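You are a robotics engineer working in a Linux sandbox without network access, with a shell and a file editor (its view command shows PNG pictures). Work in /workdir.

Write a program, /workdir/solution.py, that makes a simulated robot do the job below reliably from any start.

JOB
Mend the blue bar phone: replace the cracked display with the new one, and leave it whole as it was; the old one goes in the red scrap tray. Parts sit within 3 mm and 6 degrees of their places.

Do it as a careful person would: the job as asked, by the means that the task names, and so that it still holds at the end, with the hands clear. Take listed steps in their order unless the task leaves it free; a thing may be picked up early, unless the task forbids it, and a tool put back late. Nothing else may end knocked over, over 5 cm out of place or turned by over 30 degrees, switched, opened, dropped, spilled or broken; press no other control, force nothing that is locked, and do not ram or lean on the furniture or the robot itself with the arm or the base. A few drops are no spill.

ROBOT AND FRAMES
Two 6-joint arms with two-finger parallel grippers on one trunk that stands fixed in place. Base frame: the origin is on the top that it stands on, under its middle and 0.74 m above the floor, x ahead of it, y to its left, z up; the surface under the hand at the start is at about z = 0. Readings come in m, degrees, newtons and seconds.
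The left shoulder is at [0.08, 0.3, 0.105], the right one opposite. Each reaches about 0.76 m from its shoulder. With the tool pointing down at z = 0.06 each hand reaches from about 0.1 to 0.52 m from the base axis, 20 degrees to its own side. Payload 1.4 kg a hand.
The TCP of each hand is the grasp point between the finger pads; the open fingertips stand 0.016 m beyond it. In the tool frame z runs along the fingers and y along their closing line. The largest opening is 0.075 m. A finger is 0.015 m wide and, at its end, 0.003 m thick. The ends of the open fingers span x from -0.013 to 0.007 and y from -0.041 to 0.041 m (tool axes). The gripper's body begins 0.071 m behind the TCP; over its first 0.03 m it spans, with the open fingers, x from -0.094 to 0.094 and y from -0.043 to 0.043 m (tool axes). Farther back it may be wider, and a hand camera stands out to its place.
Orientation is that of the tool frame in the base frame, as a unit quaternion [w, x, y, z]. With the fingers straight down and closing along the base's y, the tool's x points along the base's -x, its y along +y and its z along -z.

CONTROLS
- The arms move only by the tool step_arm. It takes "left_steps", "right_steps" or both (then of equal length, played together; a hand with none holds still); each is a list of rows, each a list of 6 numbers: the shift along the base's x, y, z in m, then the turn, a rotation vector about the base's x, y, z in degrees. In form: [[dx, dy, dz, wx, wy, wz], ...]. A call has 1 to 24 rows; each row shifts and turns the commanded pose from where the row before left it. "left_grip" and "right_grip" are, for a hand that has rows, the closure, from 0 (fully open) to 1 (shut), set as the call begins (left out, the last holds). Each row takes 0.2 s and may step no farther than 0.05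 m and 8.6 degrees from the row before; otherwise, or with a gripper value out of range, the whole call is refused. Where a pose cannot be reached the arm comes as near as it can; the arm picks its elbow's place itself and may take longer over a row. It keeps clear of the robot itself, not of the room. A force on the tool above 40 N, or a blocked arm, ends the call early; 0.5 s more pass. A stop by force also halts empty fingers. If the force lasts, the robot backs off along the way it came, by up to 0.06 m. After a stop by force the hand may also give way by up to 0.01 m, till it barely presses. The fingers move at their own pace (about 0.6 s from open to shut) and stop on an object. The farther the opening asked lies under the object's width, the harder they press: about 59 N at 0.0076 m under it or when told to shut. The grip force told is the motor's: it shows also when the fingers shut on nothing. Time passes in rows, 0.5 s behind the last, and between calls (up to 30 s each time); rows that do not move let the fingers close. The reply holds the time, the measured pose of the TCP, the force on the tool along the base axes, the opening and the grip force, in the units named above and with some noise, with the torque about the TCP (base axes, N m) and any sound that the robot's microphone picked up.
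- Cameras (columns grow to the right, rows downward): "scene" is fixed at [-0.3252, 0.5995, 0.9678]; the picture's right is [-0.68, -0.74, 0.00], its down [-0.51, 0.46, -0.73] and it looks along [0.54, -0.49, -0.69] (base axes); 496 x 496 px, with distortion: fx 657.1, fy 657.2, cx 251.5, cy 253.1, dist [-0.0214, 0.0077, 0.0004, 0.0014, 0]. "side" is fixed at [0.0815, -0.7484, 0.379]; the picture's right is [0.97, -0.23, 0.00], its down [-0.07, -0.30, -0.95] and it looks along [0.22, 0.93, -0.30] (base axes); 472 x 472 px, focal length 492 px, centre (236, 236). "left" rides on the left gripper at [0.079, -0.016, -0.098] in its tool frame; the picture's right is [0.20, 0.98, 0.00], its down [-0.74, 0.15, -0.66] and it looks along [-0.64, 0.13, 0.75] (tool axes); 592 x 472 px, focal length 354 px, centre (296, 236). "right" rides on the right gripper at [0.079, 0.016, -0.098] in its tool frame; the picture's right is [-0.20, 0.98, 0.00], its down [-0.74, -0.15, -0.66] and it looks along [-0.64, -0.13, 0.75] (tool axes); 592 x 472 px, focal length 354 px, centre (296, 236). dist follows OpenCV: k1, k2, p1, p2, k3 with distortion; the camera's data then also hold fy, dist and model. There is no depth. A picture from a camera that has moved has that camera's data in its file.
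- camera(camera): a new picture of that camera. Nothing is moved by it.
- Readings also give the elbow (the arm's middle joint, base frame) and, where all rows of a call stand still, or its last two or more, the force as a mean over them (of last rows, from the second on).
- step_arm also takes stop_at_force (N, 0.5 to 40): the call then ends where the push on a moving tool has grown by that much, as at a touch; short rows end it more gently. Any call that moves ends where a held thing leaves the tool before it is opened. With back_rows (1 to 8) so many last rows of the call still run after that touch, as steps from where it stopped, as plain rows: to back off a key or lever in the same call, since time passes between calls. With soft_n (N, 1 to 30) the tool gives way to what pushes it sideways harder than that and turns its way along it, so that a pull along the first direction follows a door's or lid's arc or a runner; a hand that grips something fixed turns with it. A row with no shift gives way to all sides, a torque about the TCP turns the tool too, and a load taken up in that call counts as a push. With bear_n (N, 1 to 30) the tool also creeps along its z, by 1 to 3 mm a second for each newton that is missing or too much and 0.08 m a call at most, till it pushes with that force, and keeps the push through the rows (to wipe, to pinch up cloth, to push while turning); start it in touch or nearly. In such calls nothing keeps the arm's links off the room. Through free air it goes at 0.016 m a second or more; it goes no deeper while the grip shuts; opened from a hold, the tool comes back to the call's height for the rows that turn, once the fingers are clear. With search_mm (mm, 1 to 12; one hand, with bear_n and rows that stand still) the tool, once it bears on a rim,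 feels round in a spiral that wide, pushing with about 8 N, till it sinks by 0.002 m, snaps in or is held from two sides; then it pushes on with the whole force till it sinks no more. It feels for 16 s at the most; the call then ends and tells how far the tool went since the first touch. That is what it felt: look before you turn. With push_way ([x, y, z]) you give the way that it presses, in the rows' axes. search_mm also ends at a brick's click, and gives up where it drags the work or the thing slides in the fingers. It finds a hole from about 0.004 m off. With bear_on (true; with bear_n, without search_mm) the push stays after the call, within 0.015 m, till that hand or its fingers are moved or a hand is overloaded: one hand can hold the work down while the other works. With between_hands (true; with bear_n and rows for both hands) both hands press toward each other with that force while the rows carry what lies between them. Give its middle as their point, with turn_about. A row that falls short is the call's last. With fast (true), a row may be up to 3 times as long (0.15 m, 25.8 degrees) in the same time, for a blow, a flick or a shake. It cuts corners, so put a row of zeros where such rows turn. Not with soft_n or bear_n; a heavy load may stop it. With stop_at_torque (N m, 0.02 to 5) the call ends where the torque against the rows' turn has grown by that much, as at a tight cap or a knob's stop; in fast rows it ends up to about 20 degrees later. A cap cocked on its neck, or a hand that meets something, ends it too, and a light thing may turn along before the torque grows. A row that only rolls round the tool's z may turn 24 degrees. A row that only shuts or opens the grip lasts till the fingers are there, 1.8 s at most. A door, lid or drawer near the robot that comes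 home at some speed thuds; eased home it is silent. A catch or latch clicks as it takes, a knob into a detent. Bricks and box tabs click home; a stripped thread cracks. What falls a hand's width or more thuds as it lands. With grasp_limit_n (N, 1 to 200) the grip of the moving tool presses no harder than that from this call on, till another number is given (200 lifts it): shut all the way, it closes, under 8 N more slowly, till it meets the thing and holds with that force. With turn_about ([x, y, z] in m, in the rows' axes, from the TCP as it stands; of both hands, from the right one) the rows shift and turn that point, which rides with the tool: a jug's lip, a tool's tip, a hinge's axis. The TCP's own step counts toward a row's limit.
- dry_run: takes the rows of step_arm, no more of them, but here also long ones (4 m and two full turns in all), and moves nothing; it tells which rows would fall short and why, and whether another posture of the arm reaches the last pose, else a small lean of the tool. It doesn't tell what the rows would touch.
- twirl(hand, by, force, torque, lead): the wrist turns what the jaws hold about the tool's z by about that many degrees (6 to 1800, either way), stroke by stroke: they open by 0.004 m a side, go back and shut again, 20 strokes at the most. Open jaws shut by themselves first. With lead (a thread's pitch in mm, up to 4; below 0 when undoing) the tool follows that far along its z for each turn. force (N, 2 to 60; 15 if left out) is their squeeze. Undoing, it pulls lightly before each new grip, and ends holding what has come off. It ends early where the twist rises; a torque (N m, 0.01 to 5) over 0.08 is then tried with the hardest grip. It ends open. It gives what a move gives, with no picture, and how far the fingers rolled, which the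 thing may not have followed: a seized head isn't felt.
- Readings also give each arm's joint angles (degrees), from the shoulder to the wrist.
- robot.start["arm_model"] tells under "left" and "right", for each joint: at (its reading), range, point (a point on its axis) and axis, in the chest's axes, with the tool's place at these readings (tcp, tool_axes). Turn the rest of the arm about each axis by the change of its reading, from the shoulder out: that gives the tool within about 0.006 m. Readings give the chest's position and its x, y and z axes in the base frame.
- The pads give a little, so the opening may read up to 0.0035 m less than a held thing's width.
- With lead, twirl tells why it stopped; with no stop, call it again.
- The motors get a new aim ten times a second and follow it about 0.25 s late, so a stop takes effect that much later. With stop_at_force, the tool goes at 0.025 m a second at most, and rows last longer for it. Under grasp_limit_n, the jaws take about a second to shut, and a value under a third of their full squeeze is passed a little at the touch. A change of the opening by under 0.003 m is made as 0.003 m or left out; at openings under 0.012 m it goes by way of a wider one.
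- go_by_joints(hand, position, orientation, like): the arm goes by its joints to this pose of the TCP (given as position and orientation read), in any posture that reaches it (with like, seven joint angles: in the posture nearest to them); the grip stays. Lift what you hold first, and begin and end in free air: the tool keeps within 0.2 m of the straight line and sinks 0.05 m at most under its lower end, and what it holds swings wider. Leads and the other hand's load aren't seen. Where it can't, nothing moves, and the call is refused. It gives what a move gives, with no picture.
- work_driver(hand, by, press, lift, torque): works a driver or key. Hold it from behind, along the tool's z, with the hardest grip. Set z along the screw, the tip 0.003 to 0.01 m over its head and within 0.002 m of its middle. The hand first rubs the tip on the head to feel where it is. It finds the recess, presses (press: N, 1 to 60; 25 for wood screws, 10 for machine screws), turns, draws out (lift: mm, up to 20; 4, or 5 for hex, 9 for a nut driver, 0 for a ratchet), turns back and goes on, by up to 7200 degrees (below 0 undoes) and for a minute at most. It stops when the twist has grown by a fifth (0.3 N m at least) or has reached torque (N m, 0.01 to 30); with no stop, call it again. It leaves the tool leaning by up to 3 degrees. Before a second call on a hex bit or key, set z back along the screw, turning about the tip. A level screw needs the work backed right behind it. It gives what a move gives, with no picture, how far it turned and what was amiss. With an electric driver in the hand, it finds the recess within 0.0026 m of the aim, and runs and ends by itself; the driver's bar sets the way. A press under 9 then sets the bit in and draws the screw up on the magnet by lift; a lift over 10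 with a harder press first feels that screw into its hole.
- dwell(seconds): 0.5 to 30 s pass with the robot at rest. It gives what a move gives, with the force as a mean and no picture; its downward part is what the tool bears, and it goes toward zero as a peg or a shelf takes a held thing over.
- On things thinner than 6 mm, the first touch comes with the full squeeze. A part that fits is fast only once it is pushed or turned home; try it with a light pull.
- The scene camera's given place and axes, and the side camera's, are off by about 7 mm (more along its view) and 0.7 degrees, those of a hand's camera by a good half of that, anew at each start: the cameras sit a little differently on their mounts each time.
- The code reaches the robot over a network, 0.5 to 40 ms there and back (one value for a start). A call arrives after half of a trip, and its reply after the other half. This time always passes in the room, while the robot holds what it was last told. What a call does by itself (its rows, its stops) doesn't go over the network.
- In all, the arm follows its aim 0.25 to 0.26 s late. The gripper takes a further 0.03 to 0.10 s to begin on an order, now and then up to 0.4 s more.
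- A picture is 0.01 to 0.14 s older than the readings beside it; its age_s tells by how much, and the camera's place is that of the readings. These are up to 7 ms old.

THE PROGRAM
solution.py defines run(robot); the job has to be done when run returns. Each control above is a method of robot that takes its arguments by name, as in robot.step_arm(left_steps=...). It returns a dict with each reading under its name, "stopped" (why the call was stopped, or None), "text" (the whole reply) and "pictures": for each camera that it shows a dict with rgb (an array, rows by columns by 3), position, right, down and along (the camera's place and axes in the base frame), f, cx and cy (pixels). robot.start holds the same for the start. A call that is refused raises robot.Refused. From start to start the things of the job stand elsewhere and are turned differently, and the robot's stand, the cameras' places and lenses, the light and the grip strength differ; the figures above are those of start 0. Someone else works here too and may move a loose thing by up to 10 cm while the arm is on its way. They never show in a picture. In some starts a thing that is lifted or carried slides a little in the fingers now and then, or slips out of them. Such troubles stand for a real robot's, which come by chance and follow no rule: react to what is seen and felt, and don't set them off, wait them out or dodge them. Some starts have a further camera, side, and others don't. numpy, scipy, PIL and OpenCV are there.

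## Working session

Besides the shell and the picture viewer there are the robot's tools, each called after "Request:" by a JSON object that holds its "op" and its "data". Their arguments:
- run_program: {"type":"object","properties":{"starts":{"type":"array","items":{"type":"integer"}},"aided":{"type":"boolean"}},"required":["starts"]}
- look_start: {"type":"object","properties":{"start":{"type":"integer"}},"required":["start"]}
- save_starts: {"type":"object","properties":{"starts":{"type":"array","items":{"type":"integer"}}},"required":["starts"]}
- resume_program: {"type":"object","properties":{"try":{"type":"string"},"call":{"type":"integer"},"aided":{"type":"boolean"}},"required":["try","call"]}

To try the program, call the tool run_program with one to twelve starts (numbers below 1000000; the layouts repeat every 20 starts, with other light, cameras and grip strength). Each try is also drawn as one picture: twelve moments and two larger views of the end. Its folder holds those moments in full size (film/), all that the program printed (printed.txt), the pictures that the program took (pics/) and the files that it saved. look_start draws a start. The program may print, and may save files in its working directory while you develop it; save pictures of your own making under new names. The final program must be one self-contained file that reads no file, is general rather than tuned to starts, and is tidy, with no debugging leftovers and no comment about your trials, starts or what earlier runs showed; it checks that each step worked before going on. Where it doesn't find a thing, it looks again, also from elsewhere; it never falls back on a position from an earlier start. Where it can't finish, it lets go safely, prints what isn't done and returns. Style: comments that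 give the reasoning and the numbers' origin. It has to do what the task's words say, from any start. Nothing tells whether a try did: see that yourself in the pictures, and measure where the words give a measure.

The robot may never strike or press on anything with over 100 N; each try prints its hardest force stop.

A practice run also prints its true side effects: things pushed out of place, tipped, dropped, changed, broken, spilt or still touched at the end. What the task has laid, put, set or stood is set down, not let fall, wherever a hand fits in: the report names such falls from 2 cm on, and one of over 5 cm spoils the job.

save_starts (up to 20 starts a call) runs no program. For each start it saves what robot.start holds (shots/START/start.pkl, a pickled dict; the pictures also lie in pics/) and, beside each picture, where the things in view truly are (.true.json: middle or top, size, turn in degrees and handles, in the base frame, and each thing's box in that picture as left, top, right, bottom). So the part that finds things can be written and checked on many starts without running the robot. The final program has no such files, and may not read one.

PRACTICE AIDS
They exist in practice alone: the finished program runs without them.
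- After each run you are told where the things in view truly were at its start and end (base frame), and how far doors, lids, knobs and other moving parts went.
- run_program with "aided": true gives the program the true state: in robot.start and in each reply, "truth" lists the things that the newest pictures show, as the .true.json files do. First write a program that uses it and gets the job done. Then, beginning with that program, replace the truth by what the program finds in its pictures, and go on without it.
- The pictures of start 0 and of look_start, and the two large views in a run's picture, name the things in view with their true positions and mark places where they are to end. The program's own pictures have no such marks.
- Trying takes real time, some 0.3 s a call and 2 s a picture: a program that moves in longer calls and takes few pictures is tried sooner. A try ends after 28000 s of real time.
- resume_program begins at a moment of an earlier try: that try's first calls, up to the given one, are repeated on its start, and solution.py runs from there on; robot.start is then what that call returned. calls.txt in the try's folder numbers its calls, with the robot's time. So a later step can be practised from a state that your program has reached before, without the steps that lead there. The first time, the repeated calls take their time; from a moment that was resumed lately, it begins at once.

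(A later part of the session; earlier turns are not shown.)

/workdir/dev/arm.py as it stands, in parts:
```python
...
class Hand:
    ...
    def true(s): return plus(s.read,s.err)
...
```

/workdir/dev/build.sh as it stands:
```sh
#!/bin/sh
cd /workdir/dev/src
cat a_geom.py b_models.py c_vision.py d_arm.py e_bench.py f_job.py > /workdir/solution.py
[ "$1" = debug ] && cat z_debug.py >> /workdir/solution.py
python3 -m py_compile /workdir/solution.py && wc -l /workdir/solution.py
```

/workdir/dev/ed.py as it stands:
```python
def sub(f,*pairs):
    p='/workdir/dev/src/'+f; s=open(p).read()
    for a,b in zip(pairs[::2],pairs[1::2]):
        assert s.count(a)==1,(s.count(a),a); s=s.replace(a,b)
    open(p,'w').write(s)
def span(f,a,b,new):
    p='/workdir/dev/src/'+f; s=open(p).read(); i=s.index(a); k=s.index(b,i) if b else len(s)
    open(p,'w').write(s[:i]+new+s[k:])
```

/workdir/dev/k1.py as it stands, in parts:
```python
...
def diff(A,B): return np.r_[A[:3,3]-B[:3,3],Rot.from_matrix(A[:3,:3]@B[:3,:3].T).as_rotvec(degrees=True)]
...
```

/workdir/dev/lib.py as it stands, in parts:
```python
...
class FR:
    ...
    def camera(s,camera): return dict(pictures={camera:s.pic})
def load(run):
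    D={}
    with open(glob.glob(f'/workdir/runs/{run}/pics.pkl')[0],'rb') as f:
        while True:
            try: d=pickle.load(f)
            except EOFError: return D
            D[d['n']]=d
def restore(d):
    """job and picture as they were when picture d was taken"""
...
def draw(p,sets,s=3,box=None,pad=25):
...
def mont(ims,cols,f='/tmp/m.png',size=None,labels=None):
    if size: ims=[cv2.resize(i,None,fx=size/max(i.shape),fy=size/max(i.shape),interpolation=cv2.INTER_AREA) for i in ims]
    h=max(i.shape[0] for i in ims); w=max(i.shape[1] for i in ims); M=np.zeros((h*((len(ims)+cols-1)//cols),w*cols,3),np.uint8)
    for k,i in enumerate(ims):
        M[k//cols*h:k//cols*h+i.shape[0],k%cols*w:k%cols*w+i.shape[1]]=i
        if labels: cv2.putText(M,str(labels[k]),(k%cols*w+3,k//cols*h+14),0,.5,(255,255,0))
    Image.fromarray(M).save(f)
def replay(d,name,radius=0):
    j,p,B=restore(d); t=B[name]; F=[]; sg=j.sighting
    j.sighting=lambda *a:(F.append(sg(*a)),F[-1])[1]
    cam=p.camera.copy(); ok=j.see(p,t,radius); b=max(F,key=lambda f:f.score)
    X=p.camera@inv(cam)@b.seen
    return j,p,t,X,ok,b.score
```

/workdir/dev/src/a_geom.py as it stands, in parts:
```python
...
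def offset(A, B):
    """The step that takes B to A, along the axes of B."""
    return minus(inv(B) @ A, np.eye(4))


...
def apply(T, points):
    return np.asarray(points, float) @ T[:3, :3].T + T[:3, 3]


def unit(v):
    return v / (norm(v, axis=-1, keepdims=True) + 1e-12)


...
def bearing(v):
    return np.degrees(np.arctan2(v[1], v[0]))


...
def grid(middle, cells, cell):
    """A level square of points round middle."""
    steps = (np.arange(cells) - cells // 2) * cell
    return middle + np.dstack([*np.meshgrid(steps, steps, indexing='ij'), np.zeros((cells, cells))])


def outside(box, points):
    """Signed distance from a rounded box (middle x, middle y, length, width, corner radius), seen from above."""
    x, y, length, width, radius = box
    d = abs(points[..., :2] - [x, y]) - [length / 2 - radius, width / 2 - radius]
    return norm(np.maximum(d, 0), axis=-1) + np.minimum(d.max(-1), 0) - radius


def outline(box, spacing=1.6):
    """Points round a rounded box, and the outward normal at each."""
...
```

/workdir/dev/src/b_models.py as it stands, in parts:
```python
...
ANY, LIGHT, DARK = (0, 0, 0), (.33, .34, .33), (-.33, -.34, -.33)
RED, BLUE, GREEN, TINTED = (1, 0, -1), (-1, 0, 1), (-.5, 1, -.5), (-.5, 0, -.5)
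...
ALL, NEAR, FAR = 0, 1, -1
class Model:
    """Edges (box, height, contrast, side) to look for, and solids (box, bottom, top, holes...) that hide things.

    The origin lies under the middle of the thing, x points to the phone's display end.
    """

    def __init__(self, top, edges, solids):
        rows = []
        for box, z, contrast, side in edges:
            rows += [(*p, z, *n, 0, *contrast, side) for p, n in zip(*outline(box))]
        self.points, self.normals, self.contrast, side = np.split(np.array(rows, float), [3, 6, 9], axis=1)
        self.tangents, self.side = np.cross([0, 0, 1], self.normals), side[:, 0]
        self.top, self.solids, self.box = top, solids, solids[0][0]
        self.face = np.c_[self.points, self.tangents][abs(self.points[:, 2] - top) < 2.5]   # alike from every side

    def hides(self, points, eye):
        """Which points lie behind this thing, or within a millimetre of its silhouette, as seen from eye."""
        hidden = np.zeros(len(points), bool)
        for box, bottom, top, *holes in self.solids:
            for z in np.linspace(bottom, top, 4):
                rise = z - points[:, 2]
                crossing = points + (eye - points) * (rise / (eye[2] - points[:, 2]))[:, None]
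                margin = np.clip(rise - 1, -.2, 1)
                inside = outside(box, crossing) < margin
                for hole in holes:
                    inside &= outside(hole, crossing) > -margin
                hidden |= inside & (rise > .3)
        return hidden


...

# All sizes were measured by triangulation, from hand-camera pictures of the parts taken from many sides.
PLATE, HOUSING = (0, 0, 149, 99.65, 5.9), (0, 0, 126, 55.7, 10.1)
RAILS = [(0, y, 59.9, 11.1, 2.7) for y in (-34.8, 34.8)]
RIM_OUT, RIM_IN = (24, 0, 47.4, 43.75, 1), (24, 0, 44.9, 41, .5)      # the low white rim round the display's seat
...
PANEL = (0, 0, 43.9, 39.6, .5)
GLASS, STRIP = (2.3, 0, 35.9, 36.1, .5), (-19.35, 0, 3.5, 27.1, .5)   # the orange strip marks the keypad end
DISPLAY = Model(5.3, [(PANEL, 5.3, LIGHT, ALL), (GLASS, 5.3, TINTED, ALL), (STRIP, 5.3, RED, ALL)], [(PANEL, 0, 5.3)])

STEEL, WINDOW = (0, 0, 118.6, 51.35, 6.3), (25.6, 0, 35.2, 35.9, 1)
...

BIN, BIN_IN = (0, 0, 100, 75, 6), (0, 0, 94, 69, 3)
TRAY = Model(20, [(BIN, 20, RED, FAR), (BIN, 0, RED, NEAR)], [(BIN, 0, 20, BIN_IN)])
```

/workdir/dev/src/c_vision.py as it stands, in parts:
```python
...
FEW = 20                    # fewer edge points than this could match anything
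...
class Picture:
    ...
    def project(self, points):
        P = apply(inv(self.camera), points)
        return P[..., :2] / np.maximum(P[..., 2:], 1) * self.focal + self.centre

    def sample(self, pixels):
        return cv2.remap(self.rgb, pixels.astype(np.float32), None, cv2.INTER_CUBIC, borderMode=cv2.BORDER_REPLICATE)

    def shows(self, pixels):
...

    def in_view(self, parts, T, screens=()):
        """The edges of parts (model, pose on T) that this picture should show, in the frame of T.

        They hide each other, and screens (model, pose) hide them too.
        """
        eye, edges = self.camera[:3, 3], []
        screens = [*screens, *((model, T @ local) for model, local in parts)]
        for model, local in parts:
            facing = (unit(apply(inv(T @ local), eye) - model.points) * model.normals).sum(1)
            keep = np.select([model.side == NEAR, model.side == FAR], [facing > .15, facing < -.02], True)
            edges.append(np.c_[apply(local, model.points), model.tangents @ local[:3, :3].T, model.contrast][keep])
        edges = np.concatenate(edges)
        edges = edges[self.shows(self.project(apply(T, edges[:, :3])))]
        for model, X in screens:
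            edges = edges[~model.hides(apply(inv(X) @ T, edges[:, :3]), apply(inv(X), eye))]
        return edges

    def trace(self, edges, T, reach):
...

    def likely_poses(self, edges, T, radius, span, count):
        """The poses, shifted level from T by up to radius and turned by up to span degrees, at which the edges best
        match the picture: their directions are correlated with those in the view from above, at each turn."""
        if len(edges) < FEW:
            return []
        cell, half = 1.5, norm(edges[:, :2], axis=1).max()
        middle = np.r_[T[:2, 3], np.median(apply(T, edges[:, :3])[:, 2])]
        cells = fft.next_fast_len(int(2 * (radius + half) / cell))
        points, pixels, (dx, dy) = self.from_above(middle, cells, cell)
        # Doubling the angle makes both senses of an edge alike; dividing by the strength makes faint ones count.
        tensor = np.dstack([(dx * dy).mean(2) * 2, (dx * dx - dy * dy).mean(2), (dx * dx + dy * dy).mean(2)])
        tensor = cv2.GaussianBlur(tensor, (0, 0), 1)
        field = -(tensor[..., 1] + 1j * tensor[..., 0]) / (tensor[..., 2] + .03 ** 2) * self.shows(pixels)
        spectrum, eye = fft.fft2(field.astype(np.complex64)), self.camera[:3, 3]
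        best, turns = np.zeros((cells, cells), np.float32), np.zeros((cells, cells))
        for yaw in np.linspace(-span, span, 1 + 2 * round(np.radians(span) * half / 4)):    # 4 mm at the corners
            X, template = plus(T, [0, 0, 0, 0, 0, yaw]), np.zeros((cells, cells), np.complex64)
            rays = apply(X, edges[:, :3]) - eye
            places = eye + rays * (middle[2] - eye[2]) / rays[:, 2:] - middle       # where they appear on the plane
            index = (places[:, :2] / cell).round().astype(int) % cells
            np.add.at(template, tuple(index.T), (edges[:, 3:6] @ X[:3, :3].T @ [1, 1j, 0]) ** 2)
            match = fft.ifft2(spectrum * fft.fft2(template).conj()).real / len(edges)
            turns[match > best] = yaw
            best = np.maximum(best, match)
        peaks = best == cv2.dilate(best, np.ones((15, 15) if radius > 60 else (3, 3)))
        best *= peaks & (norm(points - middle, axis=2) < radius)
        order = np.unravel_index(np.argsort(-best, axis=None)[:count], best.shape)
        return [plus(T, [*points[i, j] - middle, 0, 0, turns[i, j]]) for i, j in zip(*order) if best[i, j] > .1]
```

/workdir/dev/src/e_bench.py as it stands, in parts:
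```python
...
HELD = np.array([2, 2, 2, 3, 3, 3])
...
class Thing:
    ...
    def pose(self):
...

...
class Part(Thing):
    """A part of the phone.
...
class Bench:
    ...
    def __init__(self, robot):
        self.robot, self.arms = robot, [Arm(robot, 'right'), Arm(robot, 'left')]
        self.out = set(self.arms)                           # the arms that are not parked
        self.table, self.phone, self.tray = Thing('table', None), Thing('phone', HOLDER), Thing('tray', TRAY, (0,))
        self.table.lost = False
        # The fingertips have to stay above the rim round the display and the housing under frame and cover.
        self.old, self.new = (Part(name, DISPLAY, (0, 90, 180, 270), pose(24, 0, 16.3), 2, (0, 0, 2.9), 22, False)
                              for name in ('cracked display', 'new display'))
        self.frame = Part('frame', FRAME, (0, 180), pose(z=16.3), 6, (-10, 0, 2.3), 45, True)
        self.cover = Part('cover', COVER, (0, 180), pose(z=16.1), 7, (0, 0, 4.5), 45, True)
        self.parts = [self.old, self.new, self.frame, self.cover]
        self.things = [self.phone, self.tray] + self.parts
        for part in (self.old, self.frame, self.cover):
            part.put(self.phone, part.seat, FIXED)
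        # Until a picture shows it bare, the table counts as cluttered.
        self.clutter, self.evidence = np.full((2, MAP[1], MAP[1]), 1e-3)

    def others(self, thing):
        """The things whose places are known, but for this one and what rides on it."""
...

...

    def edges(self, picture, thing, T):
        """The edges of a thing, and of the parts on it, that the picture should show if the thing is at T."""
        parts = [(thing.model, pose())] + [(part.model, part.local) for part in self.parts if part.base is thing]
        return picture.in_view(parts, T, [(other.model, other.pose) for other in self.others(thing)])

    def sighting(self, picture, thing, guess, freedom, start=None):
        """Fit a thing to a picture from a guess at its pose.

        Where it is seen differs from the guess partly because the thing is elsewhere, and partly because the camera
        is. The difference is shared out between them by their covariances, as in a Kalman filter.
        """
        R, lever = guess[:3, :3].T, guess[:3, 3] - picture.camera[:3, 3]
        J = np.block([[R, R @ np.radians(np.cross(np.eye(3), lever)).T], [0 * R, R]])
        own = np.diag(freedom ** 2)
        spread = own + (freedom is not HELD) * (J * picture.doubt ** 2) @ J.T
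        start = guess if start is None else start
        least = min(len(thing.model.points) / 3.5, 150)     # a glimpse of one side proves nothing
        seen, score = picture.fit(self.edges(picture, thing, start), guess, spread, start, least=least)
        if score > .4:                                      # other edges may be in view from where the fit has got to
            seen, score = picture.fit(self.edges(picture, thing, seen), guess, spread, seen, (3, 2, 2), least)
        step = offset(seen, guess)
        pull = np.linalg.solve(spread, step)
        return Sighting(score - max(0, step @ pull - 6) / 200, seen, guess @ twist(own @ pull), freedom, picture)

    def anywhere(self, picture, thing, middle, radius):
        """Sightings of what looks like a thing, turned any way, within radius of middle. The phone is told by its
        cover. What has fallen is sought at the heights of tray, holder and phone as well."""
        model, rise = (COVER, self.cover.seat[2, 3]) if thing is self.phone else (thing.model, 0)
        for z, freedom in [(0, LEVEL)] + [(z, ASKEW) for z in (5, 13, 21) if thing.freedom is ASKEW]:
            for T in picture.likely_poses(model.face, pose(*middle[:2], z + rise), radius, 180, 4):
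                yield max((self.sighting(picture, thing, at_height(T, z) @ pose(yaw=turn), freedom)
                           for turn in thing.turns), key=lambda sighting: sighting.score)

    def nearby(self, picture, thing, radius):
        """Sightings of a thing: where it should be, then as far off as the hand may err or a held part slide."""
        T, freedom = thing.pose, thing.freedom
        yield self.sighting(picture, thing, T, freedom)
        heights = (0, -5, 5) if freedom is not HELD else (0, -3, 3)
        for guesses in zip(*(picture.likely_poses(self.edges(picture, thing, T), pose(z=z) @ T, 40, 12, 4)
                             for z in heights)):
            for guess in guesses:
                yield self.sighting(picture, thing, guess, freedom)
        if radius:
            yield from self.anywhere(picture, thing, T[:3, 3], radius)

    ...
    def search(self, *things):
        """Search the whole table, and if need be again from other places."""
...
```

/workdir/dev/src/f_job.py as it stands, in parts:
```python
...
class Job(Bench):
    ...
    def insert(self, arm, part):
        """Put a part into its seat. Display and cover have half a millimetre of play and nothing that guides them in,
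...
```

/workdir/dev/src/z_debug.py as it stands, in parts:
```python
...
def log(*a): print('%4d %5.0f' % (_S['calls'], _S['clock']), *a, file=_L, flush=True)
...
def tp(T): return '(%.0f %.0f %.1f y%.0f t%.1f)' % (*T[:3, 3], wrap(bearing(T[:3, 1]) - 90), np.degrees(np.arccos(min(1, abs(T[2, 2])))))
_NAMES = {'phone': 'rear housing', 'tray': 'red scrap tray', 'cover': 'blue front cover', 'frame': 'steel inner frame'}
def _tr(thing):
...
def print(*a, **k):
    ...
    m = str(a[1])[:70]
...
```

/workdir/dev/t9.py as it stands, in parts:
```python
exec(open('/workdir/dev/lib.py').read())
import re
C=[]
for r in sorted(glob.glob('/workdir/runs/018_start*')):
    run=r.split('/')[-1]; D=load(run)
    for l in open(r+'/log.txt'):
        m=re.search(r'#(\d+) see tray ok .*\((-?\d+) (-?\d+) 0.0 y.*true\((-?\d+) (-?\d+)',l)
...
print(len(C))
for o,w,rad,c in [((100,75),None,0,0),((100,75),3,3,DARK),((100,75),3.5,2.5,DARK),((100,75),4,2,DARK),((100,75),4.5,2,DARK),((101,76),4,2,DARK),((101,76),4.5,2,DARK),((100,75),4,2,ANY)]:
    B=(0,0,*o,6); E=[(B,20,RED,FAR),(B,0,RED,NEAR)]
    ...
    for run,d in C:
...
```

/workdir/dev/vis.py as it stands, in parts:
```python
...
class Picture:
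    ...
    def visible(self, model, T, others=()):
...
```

View /tmp/m.png

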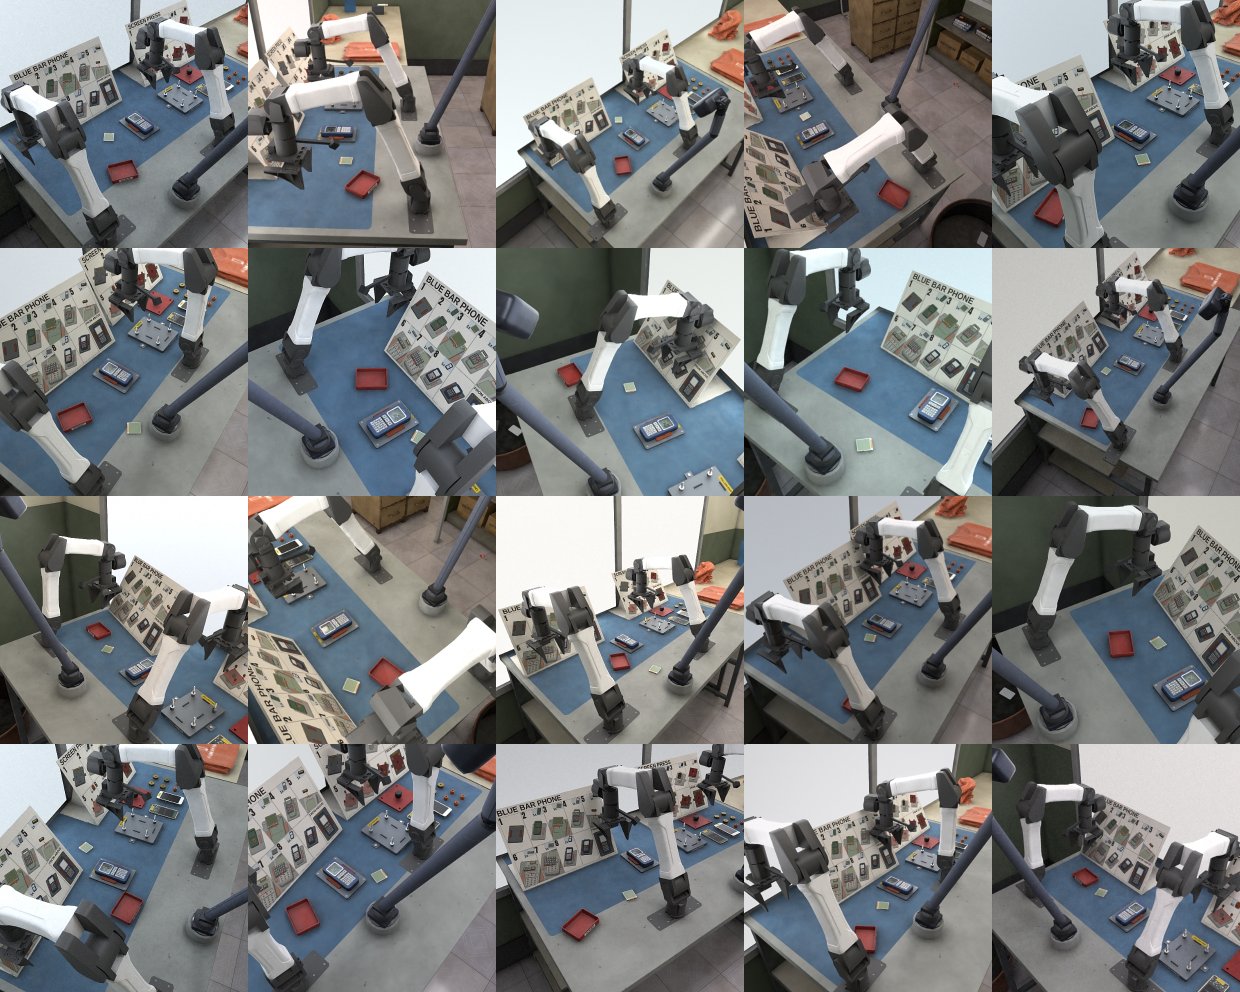

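```bash
cd /workdir/dev; python3 - <<'EOF'
s=open('t9.py').read()
i=s.index('for o,w,rad,c in'); 
s=s[:i]+'''
for o,w,c,side in [((100,75),2,DARK,ALL),((100,75),2.5,DARK,ALL),((100,75),2,DARK,FAR),((100,75),2.5,DARK,FAR),((100,75),3,DARK,FAR),((100,75),2.5,DARK,NEAR),((100,75),2.5,ANY,ALL)]:
    B=(0,0,*o,6); E=[(B,20,RED,FAR),(B,0,RED,NEAR)]
    if w: E.append(((0,0,o[0]-2*w,o[1]-2*w,6-w),20,c,side))
    TRAY=Model(20,E,[(B,0,20,BIN_IN)]); S=[];Z=[]
    for run,d in C:
        j,p,t,X,ok,sc=replay(d,'tray',130); S.append(sc); Z.append(p.arm.error[2]-d['error'][2])
    print(o,w,c,side,'score mean %.3f min %.2f  dz mean %.1f sd %.1f'%(np.mean(S),min(S),np.mean(Z),np.std(Z)))
'''
open('t9.py','w').write(s)
EOF
python3 t9.py
```

```text
24
(100, 75) 2 (-0.33, -0.34, -0.33) 0 score mean 0.817 min 0.66  dz mean 2.7 sd 4.5
(100, 75) 2.5 (-0.33, -0.34, -0.33) 0 score mean 0.833 min 0.69  dz mean 0.7 sd 5.0
(100, 75) 2 (-0.33, -0.34, -0.33) -1 score mean 0.829 min 0.58  dz mean 0.5 sd 3.8
(100, 75) 2.5 (-0.33, -0.34, -0.33) -1 score mean 0.919 min 0.76  dz mean -0.3 sd 4.7
(100, 75) 3 (-0.33, -0.34, -0.33) -1 score mean 0.848 min 0.66  dz mean -0.9 sd 4.7
(100, 75) 2.5 (-0.33, -0.34, -0.33) 1 score mean 0.867 min 0.71  dz mean 3.3 sd 6.3
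(100, 75) 2.5 (0, 0, 0) 0 score mean 0.797 min 0.63  dz mean -0.5 sd 4.0
```

```bash
cd /workdir/dev; cat > t10.py <<'EOF'
exec(open('/workdir/dev/lib.py').read())
import re
for r in sorted(glob.glob('/workdir/runs/018_start*'))+['/workdir/runs/017_start0']:
    run=r.split('/')[-1]; D=load(run); out={'tray':[], 'cracked display':[], 'new display':[]}
    for l in open(r+'/log.txt'):
        m=re.search(r'#(\d+) see (tray|cracked|new dis) ok',l)
        if not m: continue
        name={'tray':'tray','cracked':'cracked display','new dis':'new display'}[m[2]]
        j,p,t,X,ok,sc=replay(D[int(m[1])],name,130 if name=='tray' else 0)
        if not ok: continue
        if name=='tray':
            P=grid(np.array([0,0,4.]),13,7).reshape(-1,3); P=P[outside(BIN_IN,P)<-3]
        else:
            P=grid(np.array([2.3,0,5.3]),13,2.5).reshape(-1,3)
        uv=p.project(apply(X,P)); uv=uv[p.shows(uv)]; c=p.sample(uv[None])[0]
        if name=='tray': out[name].append('%.2f'%np.median(c[:,0]/c[:,1:].max(1)))
        else: g=np.log(c[:,1]+10); out[name].append('%.2f'%(np.percentile(g,90)-np.percentile(g,10)))
    print(run); [print('  ',k,*v) for k,v in out.items()]
EOF
python3 t10.py
```

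```text
018_start1
   tray 0.98
   cracked display
   new display 0.02
018_start13
   tray
   cracked display
   new display 0.03
018_start15
   tray 2.08 2.04 1.62 1.74 1.79 1.70 1.92 1.78
   cracked display 1.72 1.91 1.71 0.50 0.44 1.18 1.20 1.56 1.56 1.11 1.53 1.60 1.55 0.45
   new display 0.06 0.03 0.26 0.30 0.30 0.30 0.35 0.26 0.04 0.16 0.07 0.13 0.14 0.23 0.38 0.40 0.41 0.41 0.41 0.41 0.41 0.41 0.39 0.41 0.41 0.39 0.41 0.42 0.41 0.42 0.40 0.43 0.42 0.43 0.43 0.43 0.41 0.42 0.41 0.42 0.40 0.42 0.39 0.41 0.42 0.41 0.42 0.42 0.43 0.42 0.42 0.41 0.41 0.40 0.42 0.43 0.37 0.05 0.15 0.07 0.14 0.23 0.24 0.20 0.20 0.17
018_start16
   tray 2.24 1.48 1.65
   cracked display 1.94 1.91 0.51
   new display 0.03 0.14 0.21 0.26 0.42 0.20 0.19 0.18 0.20
018_start17
   tray 2.35 2.09 2.21
   cracked display 1.34 1.67 0.93
   new display 0.04 0.13 0.11 0.19 0.20 0.18 0.30 0.21 0.20 0.20 0.20 0.18 0.19 0.19 0.19 0.19 0.20 0.19 0.06
018_start2
   tray 1.87 1.61 1.60
   cracked display 1.57 1.72 0.41
   new display 0.07 0.08 0.09 0.16 0.18 0.20 0.20 0.29 0.45 0.45 0.43 0.44 0.44 0.44 0.44 0.45 0.47 0.45 0.46 0.46 0.45 0.46 0.47 0.46 0.46 0.45 0.45 0.46 0.44 0.45 0.45 0.46 0.45 0.45 0.45 0.46 0.49 0.45 0.45 0.45 0.46 0.45 0.46 0.45 0.46 0.45 0.46 0.45 0.45 0.46 0.46 0.13 0.15 0.13 0.12 0.11 0.16 0.19 0.19 0.19 0.13
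018_start3
   tray 1.85 1.73 1.95
   cracked display 1.59 1.73 0.49 0.46 1.53 1.51 1.52 1.50 1.44 1.65 1.68 1.50
   new display 0.03 0.06 0.21 0.31 0.48 0.40 0.39 0.40 0.39 0.39 0.41 0.38 0.38 0.38 0.13
018_start4
   tray 1.91 1.81 1.74
   cracked display 1.43 1.84 1.07 0.56 1.32 1.49 1.47 1.48 1.49 1.43 1.90 0.46
   new display 0.04 0.08 0.16 0.21 0.38 0.38 0.39 0.37 0.38 0.38 0.37 0.38 0.38 0.37 0.38 0.38 0.37 0.37 0.38 0.13
018_start5
   tray 1.99 1.71 1.72
   cracked display 1.95 1.98 0.43
   new display 0.05 0.06 0.12 0.21 0.23 0.36 0.14 0.14 0.11 0.24 0.36 0.34 0.40 0.21 0.24 0.21 0.18
018_start7
   tray 2.12
   cracked display 1.00 0.46 0.55 1.58 1.79 1.80 1.80 1.85 1.07 1.68 1.80 1.78 1.75 1.74 0.43 1.74 1.21 1.41 1.55 1.59
   new display 0.05
017_start0
   tray 2.00 1.96 1.98 1.98 1.80 1.97 2.00 1.97 1.98 1.96 1.83 1.76
   cracked display 1.76 1.89 0.64 0.78 1.63 1.52 1.49 1.45 1.44 1.59 1.43 0.46 0.52 1.03 1.22 1.20 1.17 1.47 1.52 0.39 0.42 1.46 1.37 1.44 1.57 1.58 0.43 0.45 1.37 1.37 1.35 1.52 1.48 0.41 0.41 1.53 1.43 1.43 1.52 1.52 0.50 0.47 1.79 1.75 1.80 1.86 1.91 0.62 0.64 1.47 1.31 1.90 1.95 0.62 0.65 1.52 1.34 1.88 1.93 0.54
   new display 0.07 0.10 0.23 0.19 0.19 0.29 0.49 0.49 0.50 0.03
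```

```bash
cd /workdir/dev; python3 - <<'EOF'
s=open('t10.py').read()
s=s.replace("P=grid(np.array([2.3,0,5.3]),13,2.5).reshape(-1,3)","P=grid(np.array([2.3,0,5.3]),15,2).reshape(-1,3)")
s=s.replace("g=np.log(c[:,1]+10); out[name].append('%.2f'%(np.percentile(g,90)-np.percentile(g,10)))","g=np.log(c[:,1]+10); out[name].append('%.2f'%np.mean(abs(np.diff(g,2))>.12))")
s=s.replace("[print('  ',k,*v) for k,v in out.items()]","[print('  ',k,*sorted(v)[:4],'..',*sorted(v)[-4:]) for k,v in out.items() if k!='tray']")
open('t10.py','w').write(s)
EOF
python3 t10.py
```

```text
018_start1
   cracked display ..
   new display 0.00 .. 0.00
018_start13
   cracked display ..
   new display 0.00 .. 0.00
018_start15
   cracked display 0.48 0.49 0.49 0.54 .. 0.61 0.62 0.63 0.63
   new display 0.00 0.00 0.00 0.00 .. 0.13 0.13 0.13 0.13
018_start16
   cracked display 0.50 0.56 0.57 .. 0.50 0.56 0.57
   new display 0.00 0.00 0.02 0.03 .. 0.06 0.08 0.09 0.09
018_start17
   cracked display 0.58 0.59 0.60 .. 0.58 0.59 0.60
   new display 0.00 0.00 0.00 0.02 .. 0.08 0.09 0.09 0.10
018_start2
   cracked display 0.45 0.58 0.60 .. 0.45 0.58 0.60
   new display 0.00 0.00 0.00 0.00 .. 0.13 0.13 0.13 0.13
018_start3
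   cracked display 0.47 0.48 0.56 0.56 .. 0.57 0.57 0.60 0.61
   new display 0.00 0.00 0.00 0.08 .. 0.13 0.13 0.13 0.13
018_start4
   cracked display 0.45 0.54 0.56 0.56 .. 0.60 0.60 0.61 0.61
   new display 0.00 0.00 0.00 0.06 .. 0.13 0.13 0.13 0.13
018_start5
   cracked display 0.43 0.59 0.59 .. 0.43 0.59 0.59
   new display 0.00 0.00 0.00 0.00 .. 0.12 0.13 0.13 0.13
018_start7
   cracked display 0.38 0.42 0.45 0.52 .. 0.61 0.62 0.62 0.62
   new display 0.00 .. 0.00
017_start0
   cracked display 0.41 0.42 0.43 0.44 .. 0.58 0.58 0.59 0.59
   new display 0.00 0.00 0.00 0.01 .. 0.01 0.03 0.05 0.05
```

```bash
cd /workdir/dev; cat > /tmp/e.py <<'EOF'
import sys; sys.path.insert(0,'/workdir/dev')
from ed import *
sub('b_models.py',
'''    The origin lies under the middle of the thing, x points to the phone's display end.
    """

    def __init__(self, top, edges, solids):''',
'''    Where edges alone could mislead, there are also patches (points, test of their colours) and a tint (test of each
    pixel) to search by. The origin lies under the middle of the thing, x points to the phone's display end.
    """

    def __init__(self, top, edges, solids, patches=(), tint=None):''',
'''        self.top, self.solids, self.box = top, solids, solids[0][0]
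''','''        self.top, self.solids, self.box, self.patches, self.tint = top, solids, solids[0][0], patches, tint
''',
'''

# All sizes were measured''','''

def patch(box, z, spacing):
    """Rows of points that fill a box."""
    points = grid(np.array([*box[:2], z]), int(max(box[2:4]) / spacing) | 1, spacing).reshape(-1, 3)
    return points[outside(box, points) < 0]


def is_red(rgb):
    """The tray's red is 1.5 to 2.4 times its green and blue; on the grey and blue bench that ratio is 1 at most."""
    return rgb[..., 0] > 1.25 * rgb[..., 1:].max(-1)


def roughness(rgb):
    """The share of abrupt changes along rows of points: over 0.38 on cracked glass, under 0.14 on whole glass."""
    return np.mean(abs(np.diff(np.log(rgb[:, 1].clip(0) + 10), 2)) > .12)


# All sizes were measured''',
'''DISPLAY = Model(5.3, [(PANEL, 5.3, LIGHT, ALL), (GLASS, 5.3, TINTED, ALL), (STRIP, 5.3, RED, ALL)], [(PANEL, 0, 5.3)])
''','''WHOLE, CRACKED = (Model(5.3, [(PANEL, 5.3, LIGHT, ALL), (GLASS, 5.3, TINTED, ALL), (STRIP, 5.3, RED, ALL)],
                        [(PANEL, 0, 5.3)], [(patch((2.3, 0, 30, 30, 0), 5.3, 2), test)])
                  for test in (lambda rgb: roughness(rgb) < .3, lambda rgb: roughness(rgb) > .17))
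''',
'''BIN, BIN_IN = (0, 0, 100, 75, 6), (0, 0, 94, 69, 3)
TRAY = Model(20, [(BIN, 20, RED, FAR), (BIN, 0, RED, NEAR)], [(BIN, 0, 20, BIN_IN)])
''','''BIN, BIN_IN = (0, 0, 100, 75, 6), (0, 0, 95, 70, 3.5)
TRAY = Model(20, [(BIN, 20, RED, FAR), (BIN_IN, 20, DARK, FAR), (BIN, 0, RED, NEAR)], [(BIN, 0, 20, BIN_IN)],
             [(patch((0, 0, 85, 60, 0), 4, 5), lambda rgb: is_red(rgb).mean() > .6),
              # The other job's pressure plate is as red, but larger.
              (np.insert(outline((0, 0, 120, 95, 16), 5)[0], 2, 10, axis=1), lambda rgb: is_red(rgb).mean() < .2)],
             is_red)
''')
sub('c_vision.py',
'''    def in_view(self, parts, T, screens=()):
        """The edges of parts (model, pose on T) that this picture should show, in the frame of T.

        They hide each other, and screens (model, pose) hide them too.
        """
        eye, edges = self.camera[:3, 3], []
        screens = [*screens, *((model, T @ local) for model, local in parts)]
''','''    def visible(self, rows, T, screens):
        """Those rows whose points, given in the frame of T, are in the picture and behind no screen (model, pose)."""
        rows = rows[self.shows(self.project(apply(T, rows[:, :3])))]
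        for model, X in screens:
            rows = rows[~model.hides(apply(inv(X) @ T, rows[:, :3]), apply(inv(X), self.camera[:3, 3]))]
        return rows

    def bears_out(self, model, T, screens):
        """Whether the patches of a model at T look as they should, as far as they are in view."""
        patches = [(self.visible(points, T, [*screens, (model, T)]), test) for points, test in model.patches]
        return all(len(points) < FEW or test(self.sample(self.project(apply(T, points))[None])[0])
                   for points, test in patches)

    def in_view(self, parts, T, screens):
        """The edges of parts (model, pose on T) that this picture should show, in the frame of T."""
        eye, edges = self.camera[:3, 3], []
''',
'''        edges = np.concatenate(edges)
        edges = edges[self.shows(self.project(apply(T, edges[:, :3])))]
        for model, X in screens:
            edges = edges[~model.hides(apply(inv(X) @ T, edges[:, :3]), apply(inv(X), eye))]
        return edges
''','''        return self.visible(np.concatenate(edges), T, screens + [(model, T @ local) for model, local in parts])
''',
'def likely_poses(self, edges, T, radius, span, count):','def likely_poses(self, edges, tint, T, radius, span):',
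'''        spectrum, eye = fft''','''        if tint:
            field *= cv2.dilate(tint(self.sample(pixels)).astype(np.uint8), np.ones((5, 5)))
        spectrum, eye = fft''',
'axis=None)[:count], best.shape)','axis=None)[:4], best.shape)')
sub('e_bench.py',
'''        self.old, self.new = (Part(name, DISPLAY, (0, 90, 180, 270), pose(24, 0, 16.3), 2, (0, 0, 2.9), 22, False)
                              for name in ('cracked display', 'new display'))''',
'''        self.old, self.new = (Part(name, model, (0, 90, 180, 270), pose(24, 0, 16.3), 2, (0, 0, 2.9), 22, False)
                              for name, model in (('cracked display', CRACKED), ('new display', WHOLE)))''',
'''    def edges(self, picture, thing, T):''','''    def screens(self, thing):
        return [(other.model, other.pose) for other in self.others(thing)]

    def edges(self, picture, thing, T):''',
'picture.in_view(parts, T, [(other.model, other.pose) for other in self.others(thing)])','picture.in_view(parts, T, self.screens(thing))',
'''        step = offset(seen, guess)
''','''            score *= picture.bears_out(thing.model, seen, self.screens(thing))
        step = offset(seen, guess)
''',
'picture.likely_poses(model.face, pose(*middle[:2], z + rise), radius, 180, 4)','picture.likely_poses(model.face, model.tint, pose(*middle[:2], z + rise), radius, 180)',
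'''        heights = (0, -5, 5) if freedom is not HELD else (0, -3, 3)
        for guesses in zip(*(picture.likely_poses(self.edges(picture, thing, T), pose(z=z) @ T, 40, 12, 4)
                             for z in heights)):''','''        edges, heights = self.edges(picture, thing, T), (0, -3, 3) if freedom is HELD else (0, -5, 5)
        for guesses in zip(*(picture.likely_poses(edges, thing.model.tint, pose(z=z) @ T, 40, 12) for z in heights)):''')
EOF
python3 /tmp/e.py; time python3 t8.py 018_start{1,2,3,4,5,7,13,15,16,17}
```

```text
018_start1
  phone | TRUE 0.52 n6 max0.96 | [411 -82] 0.00 n1 max0.54
  new d | TRUE 1.20 n7 max1.00 | [415 -34] 0.04 n1 max0.71 | [349 -25] 0.03 n1 max0.66
  tray | TRUE 0.92 n5 max1.00
018_start2
  phone | TRUE 0.81 n7 max0.99
  new d | TRUE 0.27 n4 max0.93 | TRUE 0.00 n1 max0.55
  tray | TRUE 1.52 n8 max1.00
018_start3
  phone | TRUE 0.70 n8 max0.92 | TRUE 0.00 n1 max0.51
  new d | TRUE 0.59 n5 max0.99 | [ 320 -104] 0.02 n1 max0.64 | [ 409 -152] 0.02 n1 max0.64
  tray | TRUE 0.63 n6 max1.00
018_start4
  phone | TRUE 0.85 n7 max0.98 | [ 365 -136] 0.00 n1 max0.51
  new d | TRUE 0.49 n5 max0.97
  tray | TRUE 0.77 n4 max1.00
018_start5
  phone | TRUE 0.82 n5 max0.99
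  new d | TRUE 0.65 n5 max0.97 | [ 320 -184] 0.00 n1 max0.55
  tray | TRUE 0.78 n6 max1.00
018_start7
  phone | TRUE 0.96 n7 max0.94
  new d | TRUE 0.33 n3 max0.91 | [325  88] 0.00 n1 max0.55
  tray | TRUE 0.14 n1 max0.87 | [ 351 -349] 0.02 n1 max0.64
018_start13
  phone | TRUE 0.85 n7 max0.99
  new d | TRUE 0.86 n8 max1.00 | [ 369 -164] 0.00 n1 max0.56
  tray | TRUE 0.61 n5 max0.99
018_start15
  phone | TRUE 0.88 n8 max0.96 | TRUE 0.00 n1 max0.51
  new d | TRUE 0.39 n4 max0.92 | [225   1] 0.00 n1 max0.56 | [332 -99] 0.00 n2 max0.54
  tray | TRUE 1.59 n7 max1.00
018_start16
  phone | TRUE 1.14 n8 max0.92
  new d | TRUE 0.69 n5 max0.99 | [257  -5] 0.04 n2 max0.68 | [273 -37] 0.00 n1 max0.55
  tray | TRUE 0.86 n7 max1.00 | [215 -37] 0.01 n1 max0.59
018_start17
  phone | TRUE 0.22 n3 max0.89
  new d | TRUE 0.20 n3 max0.90 | [420 248] 0.04 n1 max0.69 | [ 278 -186] 0.00 n1 max0.50
  tray | TRUE 0.06 n1 max0.75
real	1m30.785s
user	2m57.330s
sys	0m2.199s
```

```bash
cd /workdir/dev; cat > t11.py <<'EOF'
exec(open('/workdir/dev/lib.py').read())
ims=[];L=[]
for run,n in [('018_start17',8),('018_start17',9),('018_start7',8),('018_start7',9)]:
    D=load(run); d=D[n]; d['mount']=next((e['mount'] for e in D.values() if e['n']>15 and e['side']==d['side']),d['mount'])
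    j,p,B=restore(d); t=j.tray
    ahead=p.camera[:3,3]+230*unit(p.camera[:3,2]*[1,1,0]); print(run,n,ahead, D[16]['truth']['red scrap tray']['centre'], D[16]['truth']['red scrap tray']['yaw'])
    for T in p.likely_poses(TRAY.face,TRAY.tint,pose(*ahead[:2],0),250,180): print('   cand',T[:3,3],bearing(T[:3,0]))
    F=list(j.anywhere(p,t,ahead,250))
    for s in F: print('   ',s.score,s.true[:3,3],bearing(s.true[:3,0]),p.bears_out(TRAY,s.seen,[]))
    if F:
        s=max(F,key=lambda s:s.score); ims.append(draw(p,[(j.edges(p,t,s.seen),s.seen)],3)); L.append('%s %d %.2f'%(run,n,s.score))
mont(ims,4,size=400,labels=L)
EOF
python3 t11.py
```

```text
018_start17 8 [134.3 540.4 243.5] [0.185, 0.592, 0.01] -71.0
   cand [177.8 606.4   0. ] -68.93617021276596
   cand [183.8 588.4   0. ] -72.7659574468085
   cand [246.8 634.9   0. ] -72.7659574468085
   cand [108.8 579.4   0. ] -72.7659574468085
    0.0 [178.1 604.8   0. ] -70.76931962568356 False
    0.0 [184.6 587.    0. ] -71.14850833789765 False
    0.36666666666666664 [246.8 633.4   0. ] -69.36122185491519 False
    0.11612903225806452 [110.9 579.4   0. ] -70.54145009762254 False
018_start17 9 [277.6 482.5 269.5] [0.185, 0.592, 0.01] -71.0
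   cand [186.1 605.5   0. ] -68.93617021276596
   cand [190.6 590.5   0. ] -72.7659574468085
   cand [255.1 637.    0. ] -68.93617021276596
   cand [112.6 592.    0. ] -72.7659574468085
    0.7483870967741936 [185.6 607.4   0. ] -70.44451086671955 True
    0.47266881028938906 [191.5 590.    0. ] -71.01622175716058 True
    0.24680851063829787 [255.7 634.7   0. ] -70.75858796814819 False
    0.12350597609561753 [112.1 591.6   0. ] -77.1872528221808 False
018_start7 8 [135.8 539.  248.3] [0.077, 0.494, 0.01] -85.0
   cand [ 83.3 467.    0. ] -80.42553191489361
   cand [158.3 482.    0. ] -80.42553191489361
   cand [ 98.3 381.5   0. ] -172.3404255319149
   cand [ 12.8 432.5   0. ] -80.42553191489361
    0.871997497850832 [ 76.9 487.3   0. ] -80.26396316395324 True
    0.203125 [157.3 480.1   0. ] -82.77629980471325 False
    0.19921875 [ 98.9 383.8   0. ] -172.5173283839269 False
    0.10622710622710622 [ 11.3 432.2   0. ] -83.30783242050232 False
018_start7 9 [277.  479.3 273.1] [0.077, 0.494, 0.01] -85.0
   cand [ 77.5 465.8   0. ] -80.42553191489361
   cand [ 64.  476.3   0. ] -172.3404255319149
   cand [145.  504.8   0. ] -80.42553191489361
   cand [ 86.5 552.8   0. ] -176.17021276595744
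    0.19333333333333333 [ 75.8 467.    0. ] -84.01451137691446 True
    0.20666666666666667 [ 62.1 477.9   0. ] -174.2202238722701 True
    0.1518987341772152 [144.4 505.5   0. ] -88.69902865876345 False
    0.2570093457943925 [ 87.2 551.6   0. ] -178.90199150000822 False
```

View /tmp/m.png

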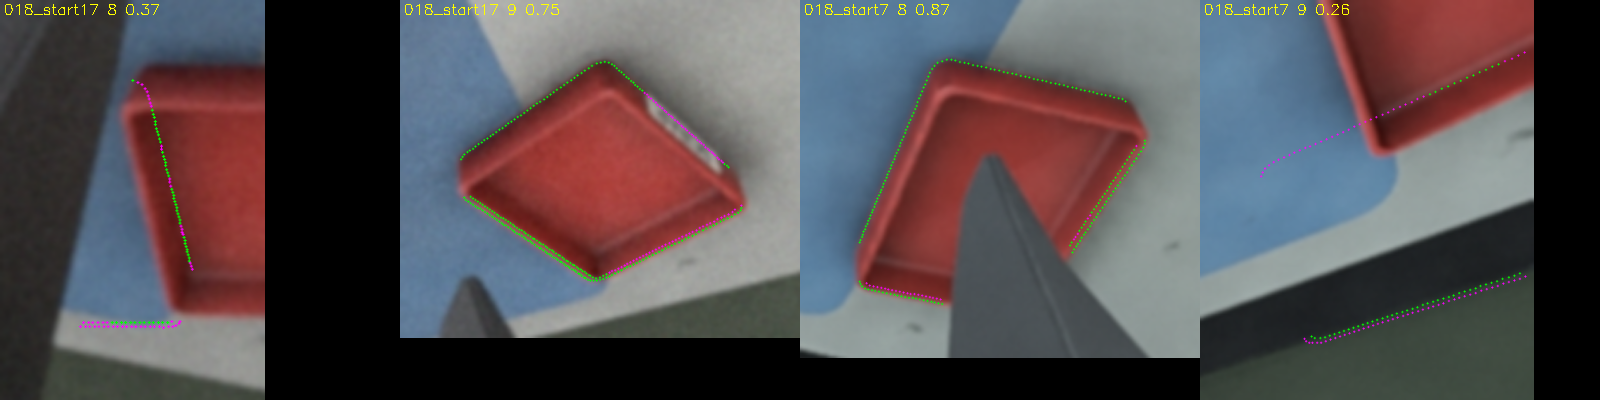

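```bash
cd /workdir/dev; cat > /tmp/e.py <<'EOF'
import sys; sys.path.insert(0,'/workdir/dev')
from ed import *
span('b_models.py','            for z in np.linspace(bottom, top, 4):','        return hidden','''            rise = np.linspace(bottom, top, 4)[:, None] - points[:, 2]
            crossings = points + (eye - points) * (rise / (eye[2] - points[:, 2]))[..., None]
            margin, above = np.clip(rise - 1, -.2, 1), rise > .3
            through = [((outside(hole, crossings) < -margin) | ~above).all(0) for hole in holes]
            hidden |= ((outside(box, crossings) < margin) & above).any(0) & ~np.any(through, axis=0)
''')
sub('b_models.py','[(BIN, 20, RED, FAR), (BIN_IN, 20, DARK, FAR), (BIN, 0, RED, NEAR)]','[(BIN, 20, RED, FAR), (BIN, 0, RED, NEAR)]',
'outline((0, 0, 120, 95, 16), 5)[0], 2, 10, axis=1)','outline((0, 0, 116, 91, 14), 4)[0], 2, 0, axis=1)')
EOF
python3 /tmp/e.py; python3 t11.py | grep -v cand; time python3 t8.py 018_start{1,2,3,4,5,7,13,15,16,17} | grep -E "start|tray"
```

```text
018_start17 8 [134.3 540.4 243.5] [0.185, 0.592, 0.01] -71.0
    1.0 [178.7 605.4   0. ] -70.06468502635062 True
    0.6296296296296297 [184.3 581.6   0. ] -70.60607213556229 True
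    0.3384433962264151 [248.2 632.6   0. ] -69.72995903947198 False
    0.18095238095238095 [107.5 585.2   0. ] -70.25779205263487 False
018_start17 9 [277.6 482.5 269.5] [0.185, 0.592, 0.01] -71.0
    0.8142857142857143 [185.8 608.    0. ] -70.20157275281981 True
    0.28654970760233917 [257.6 634.2   0. ] -71.18466650682637 False
    0.0738255033557047 [111.3 593.2   0. ] -69.65990186814193 False
    0.12903225806451613 [120.4 567.8   0. ] -74.60612107120146 False
018_start7 8 [135.8 539.  248.3] [0.077, 0.494, 0.01] -85.0
    0.9957143769864935 [ 77.5 487.7   0. ] -80.3226848099646 True
    0.09142857142857143 [157.9 481.5   0. ] -82.72927213210625 False
    0.0 [ 95.3 380.    0. ] -172.3404255319149 False
    0.15873015873015872 [ 10.3 432.3   0. ] -83.23392260869075 False
018_start7 9 [277.  479.3 273.1] [0.077, 0.494, 0.01] -85.0
    0.21462264150943397 [ 76.  464.9   0. ] -84.03548037548455 True
    0.22287735849056606 [ 61.4 476.7   0. ] -174.2642466281263 True
    0.2773722627737226 [145.4 505.4   0. ] -88.69134512799222 False
    0.1403301886792453 [ 70.9 499.6   0. ] -87.88940411371604 True
018_start1
  tray | TRUE 0.43 n4 max0.93 | [351 -69] 0.00 n1 max0.54 | [ 425 -474] 0.00 n1 max0.52
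018_start2
  tray | TRUE 1.32 n10 max0.99 | [ 369 -550] 0.04 n1 max0.70
018_start3
  tray | TRUE 0.20 n5 max0.88 | [348 -67] 0.00 n1 max0.52
018_start4
  tray | TRUE 0.72 n4 max0.99
018_start5
  tray | TRUE 0.64 n5 max0.96 | [ 333 -491] 0.09 n2 max0.78 | [264 -90] 0.00 n2 max0.50
018_start7
  tray | TRUE 0.25 n1 max1.00 | [ 351 -349] 0.18 n1 max0.92 | [ 340 -304] 0.04 n1 max0.69
018_start13
  tray | TRUE 0.26 n2 max0.92 | [ 522 -265] 0.00 n1 max0.55
018_start15
  tray | TRUE 1.39 n7 max1.00
018_start16
  tray | TRUE 0.66 n5 max1.00 | [ 271 -448] 0.20 n1 max0.95
018_start17
  tray | TRUE 0.37 n3 max1.00 | [ 436 -199] 0.00 n1 max0.54
real	1m23.860s
user	2m44.126s
sys	0m2.179s
```

```bash
cd /workdir/dev; python3 - <<'EOF'
from ed import *
sub('b_models.py','[(BIN, 20, RED, FAR), (BIN, 0, RED, NEAR)]','[(BIN, 20, RED, FAR), (BIN_IN, 20, DARK, FAR), (BIN, 0, RED, NEAR)]')
EOF
python3 t8.py 018_start{1,2,3,4,5,7,13,15,16,17} | grep -E "start|tray|phone" | paste - - - | cut -c1-200
```

```text
018_start1	  phone | TRUE 0.52 n6 max0.96 | [411 -82] 0.00 n1 max0.54	  tray | TRUE 0.75 n4 max1.00 | [357 -41] 0.00 n1 max0.54
018_start2	  phone | TRUE 0.81 n7 max0.99	  tray | TRUE 1.71 n10 max1.00
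018_start3	  phone | TRUE 0.70 n8 max0.92 | TRUE 0.00 n1 max0.51	  tray | TRUE 0.56 n5 max1.00
018_start4	  phone | TRUE 0.85 n7 max0.98 | [ 365 -136] 0.00 n1 max0.51	  tray | TRUE 0.77 n4 max1.00
018_start5	  phone | TRUE 0.82 n5 max0.99	  tray | TRUE 1.00 n6 max1.00
018_start7	  phone | TRUE 0.96 n7 max0.94	  tray | TRUE 0.14 n1 max0.87 | [ 351 -349] 0.02 n1 max0.64 | [ 340 -303] 0.00 n1 max0.56
018_start13	  phone | TRUE 0.85 n7 max0.99	  tray | TRUE 0.61 n5 max0.99
018_start15	  phone | TRUE 0.88 n8 max0.96 | TRUE 0.00 n1 max0.51	  tray | TRUE 1.59 n7 max1.00
018_start16	  phone | TRUE 1.14 n8 max0.92	  tray | TRUE 0.98 n8 max1.00 | [215 -37] 0.01 n1 max0.59 | [ 268 -448] 0.01 n1 max0.58
018_start17	  phone | TRUE 0.22 n3 max0.89	  tray | TRUE 0.21 n3 max0.88
```

```bash
cd /workdir/dev; ./build.sh debug
```

```text
1199 /workdir/solution.py
```

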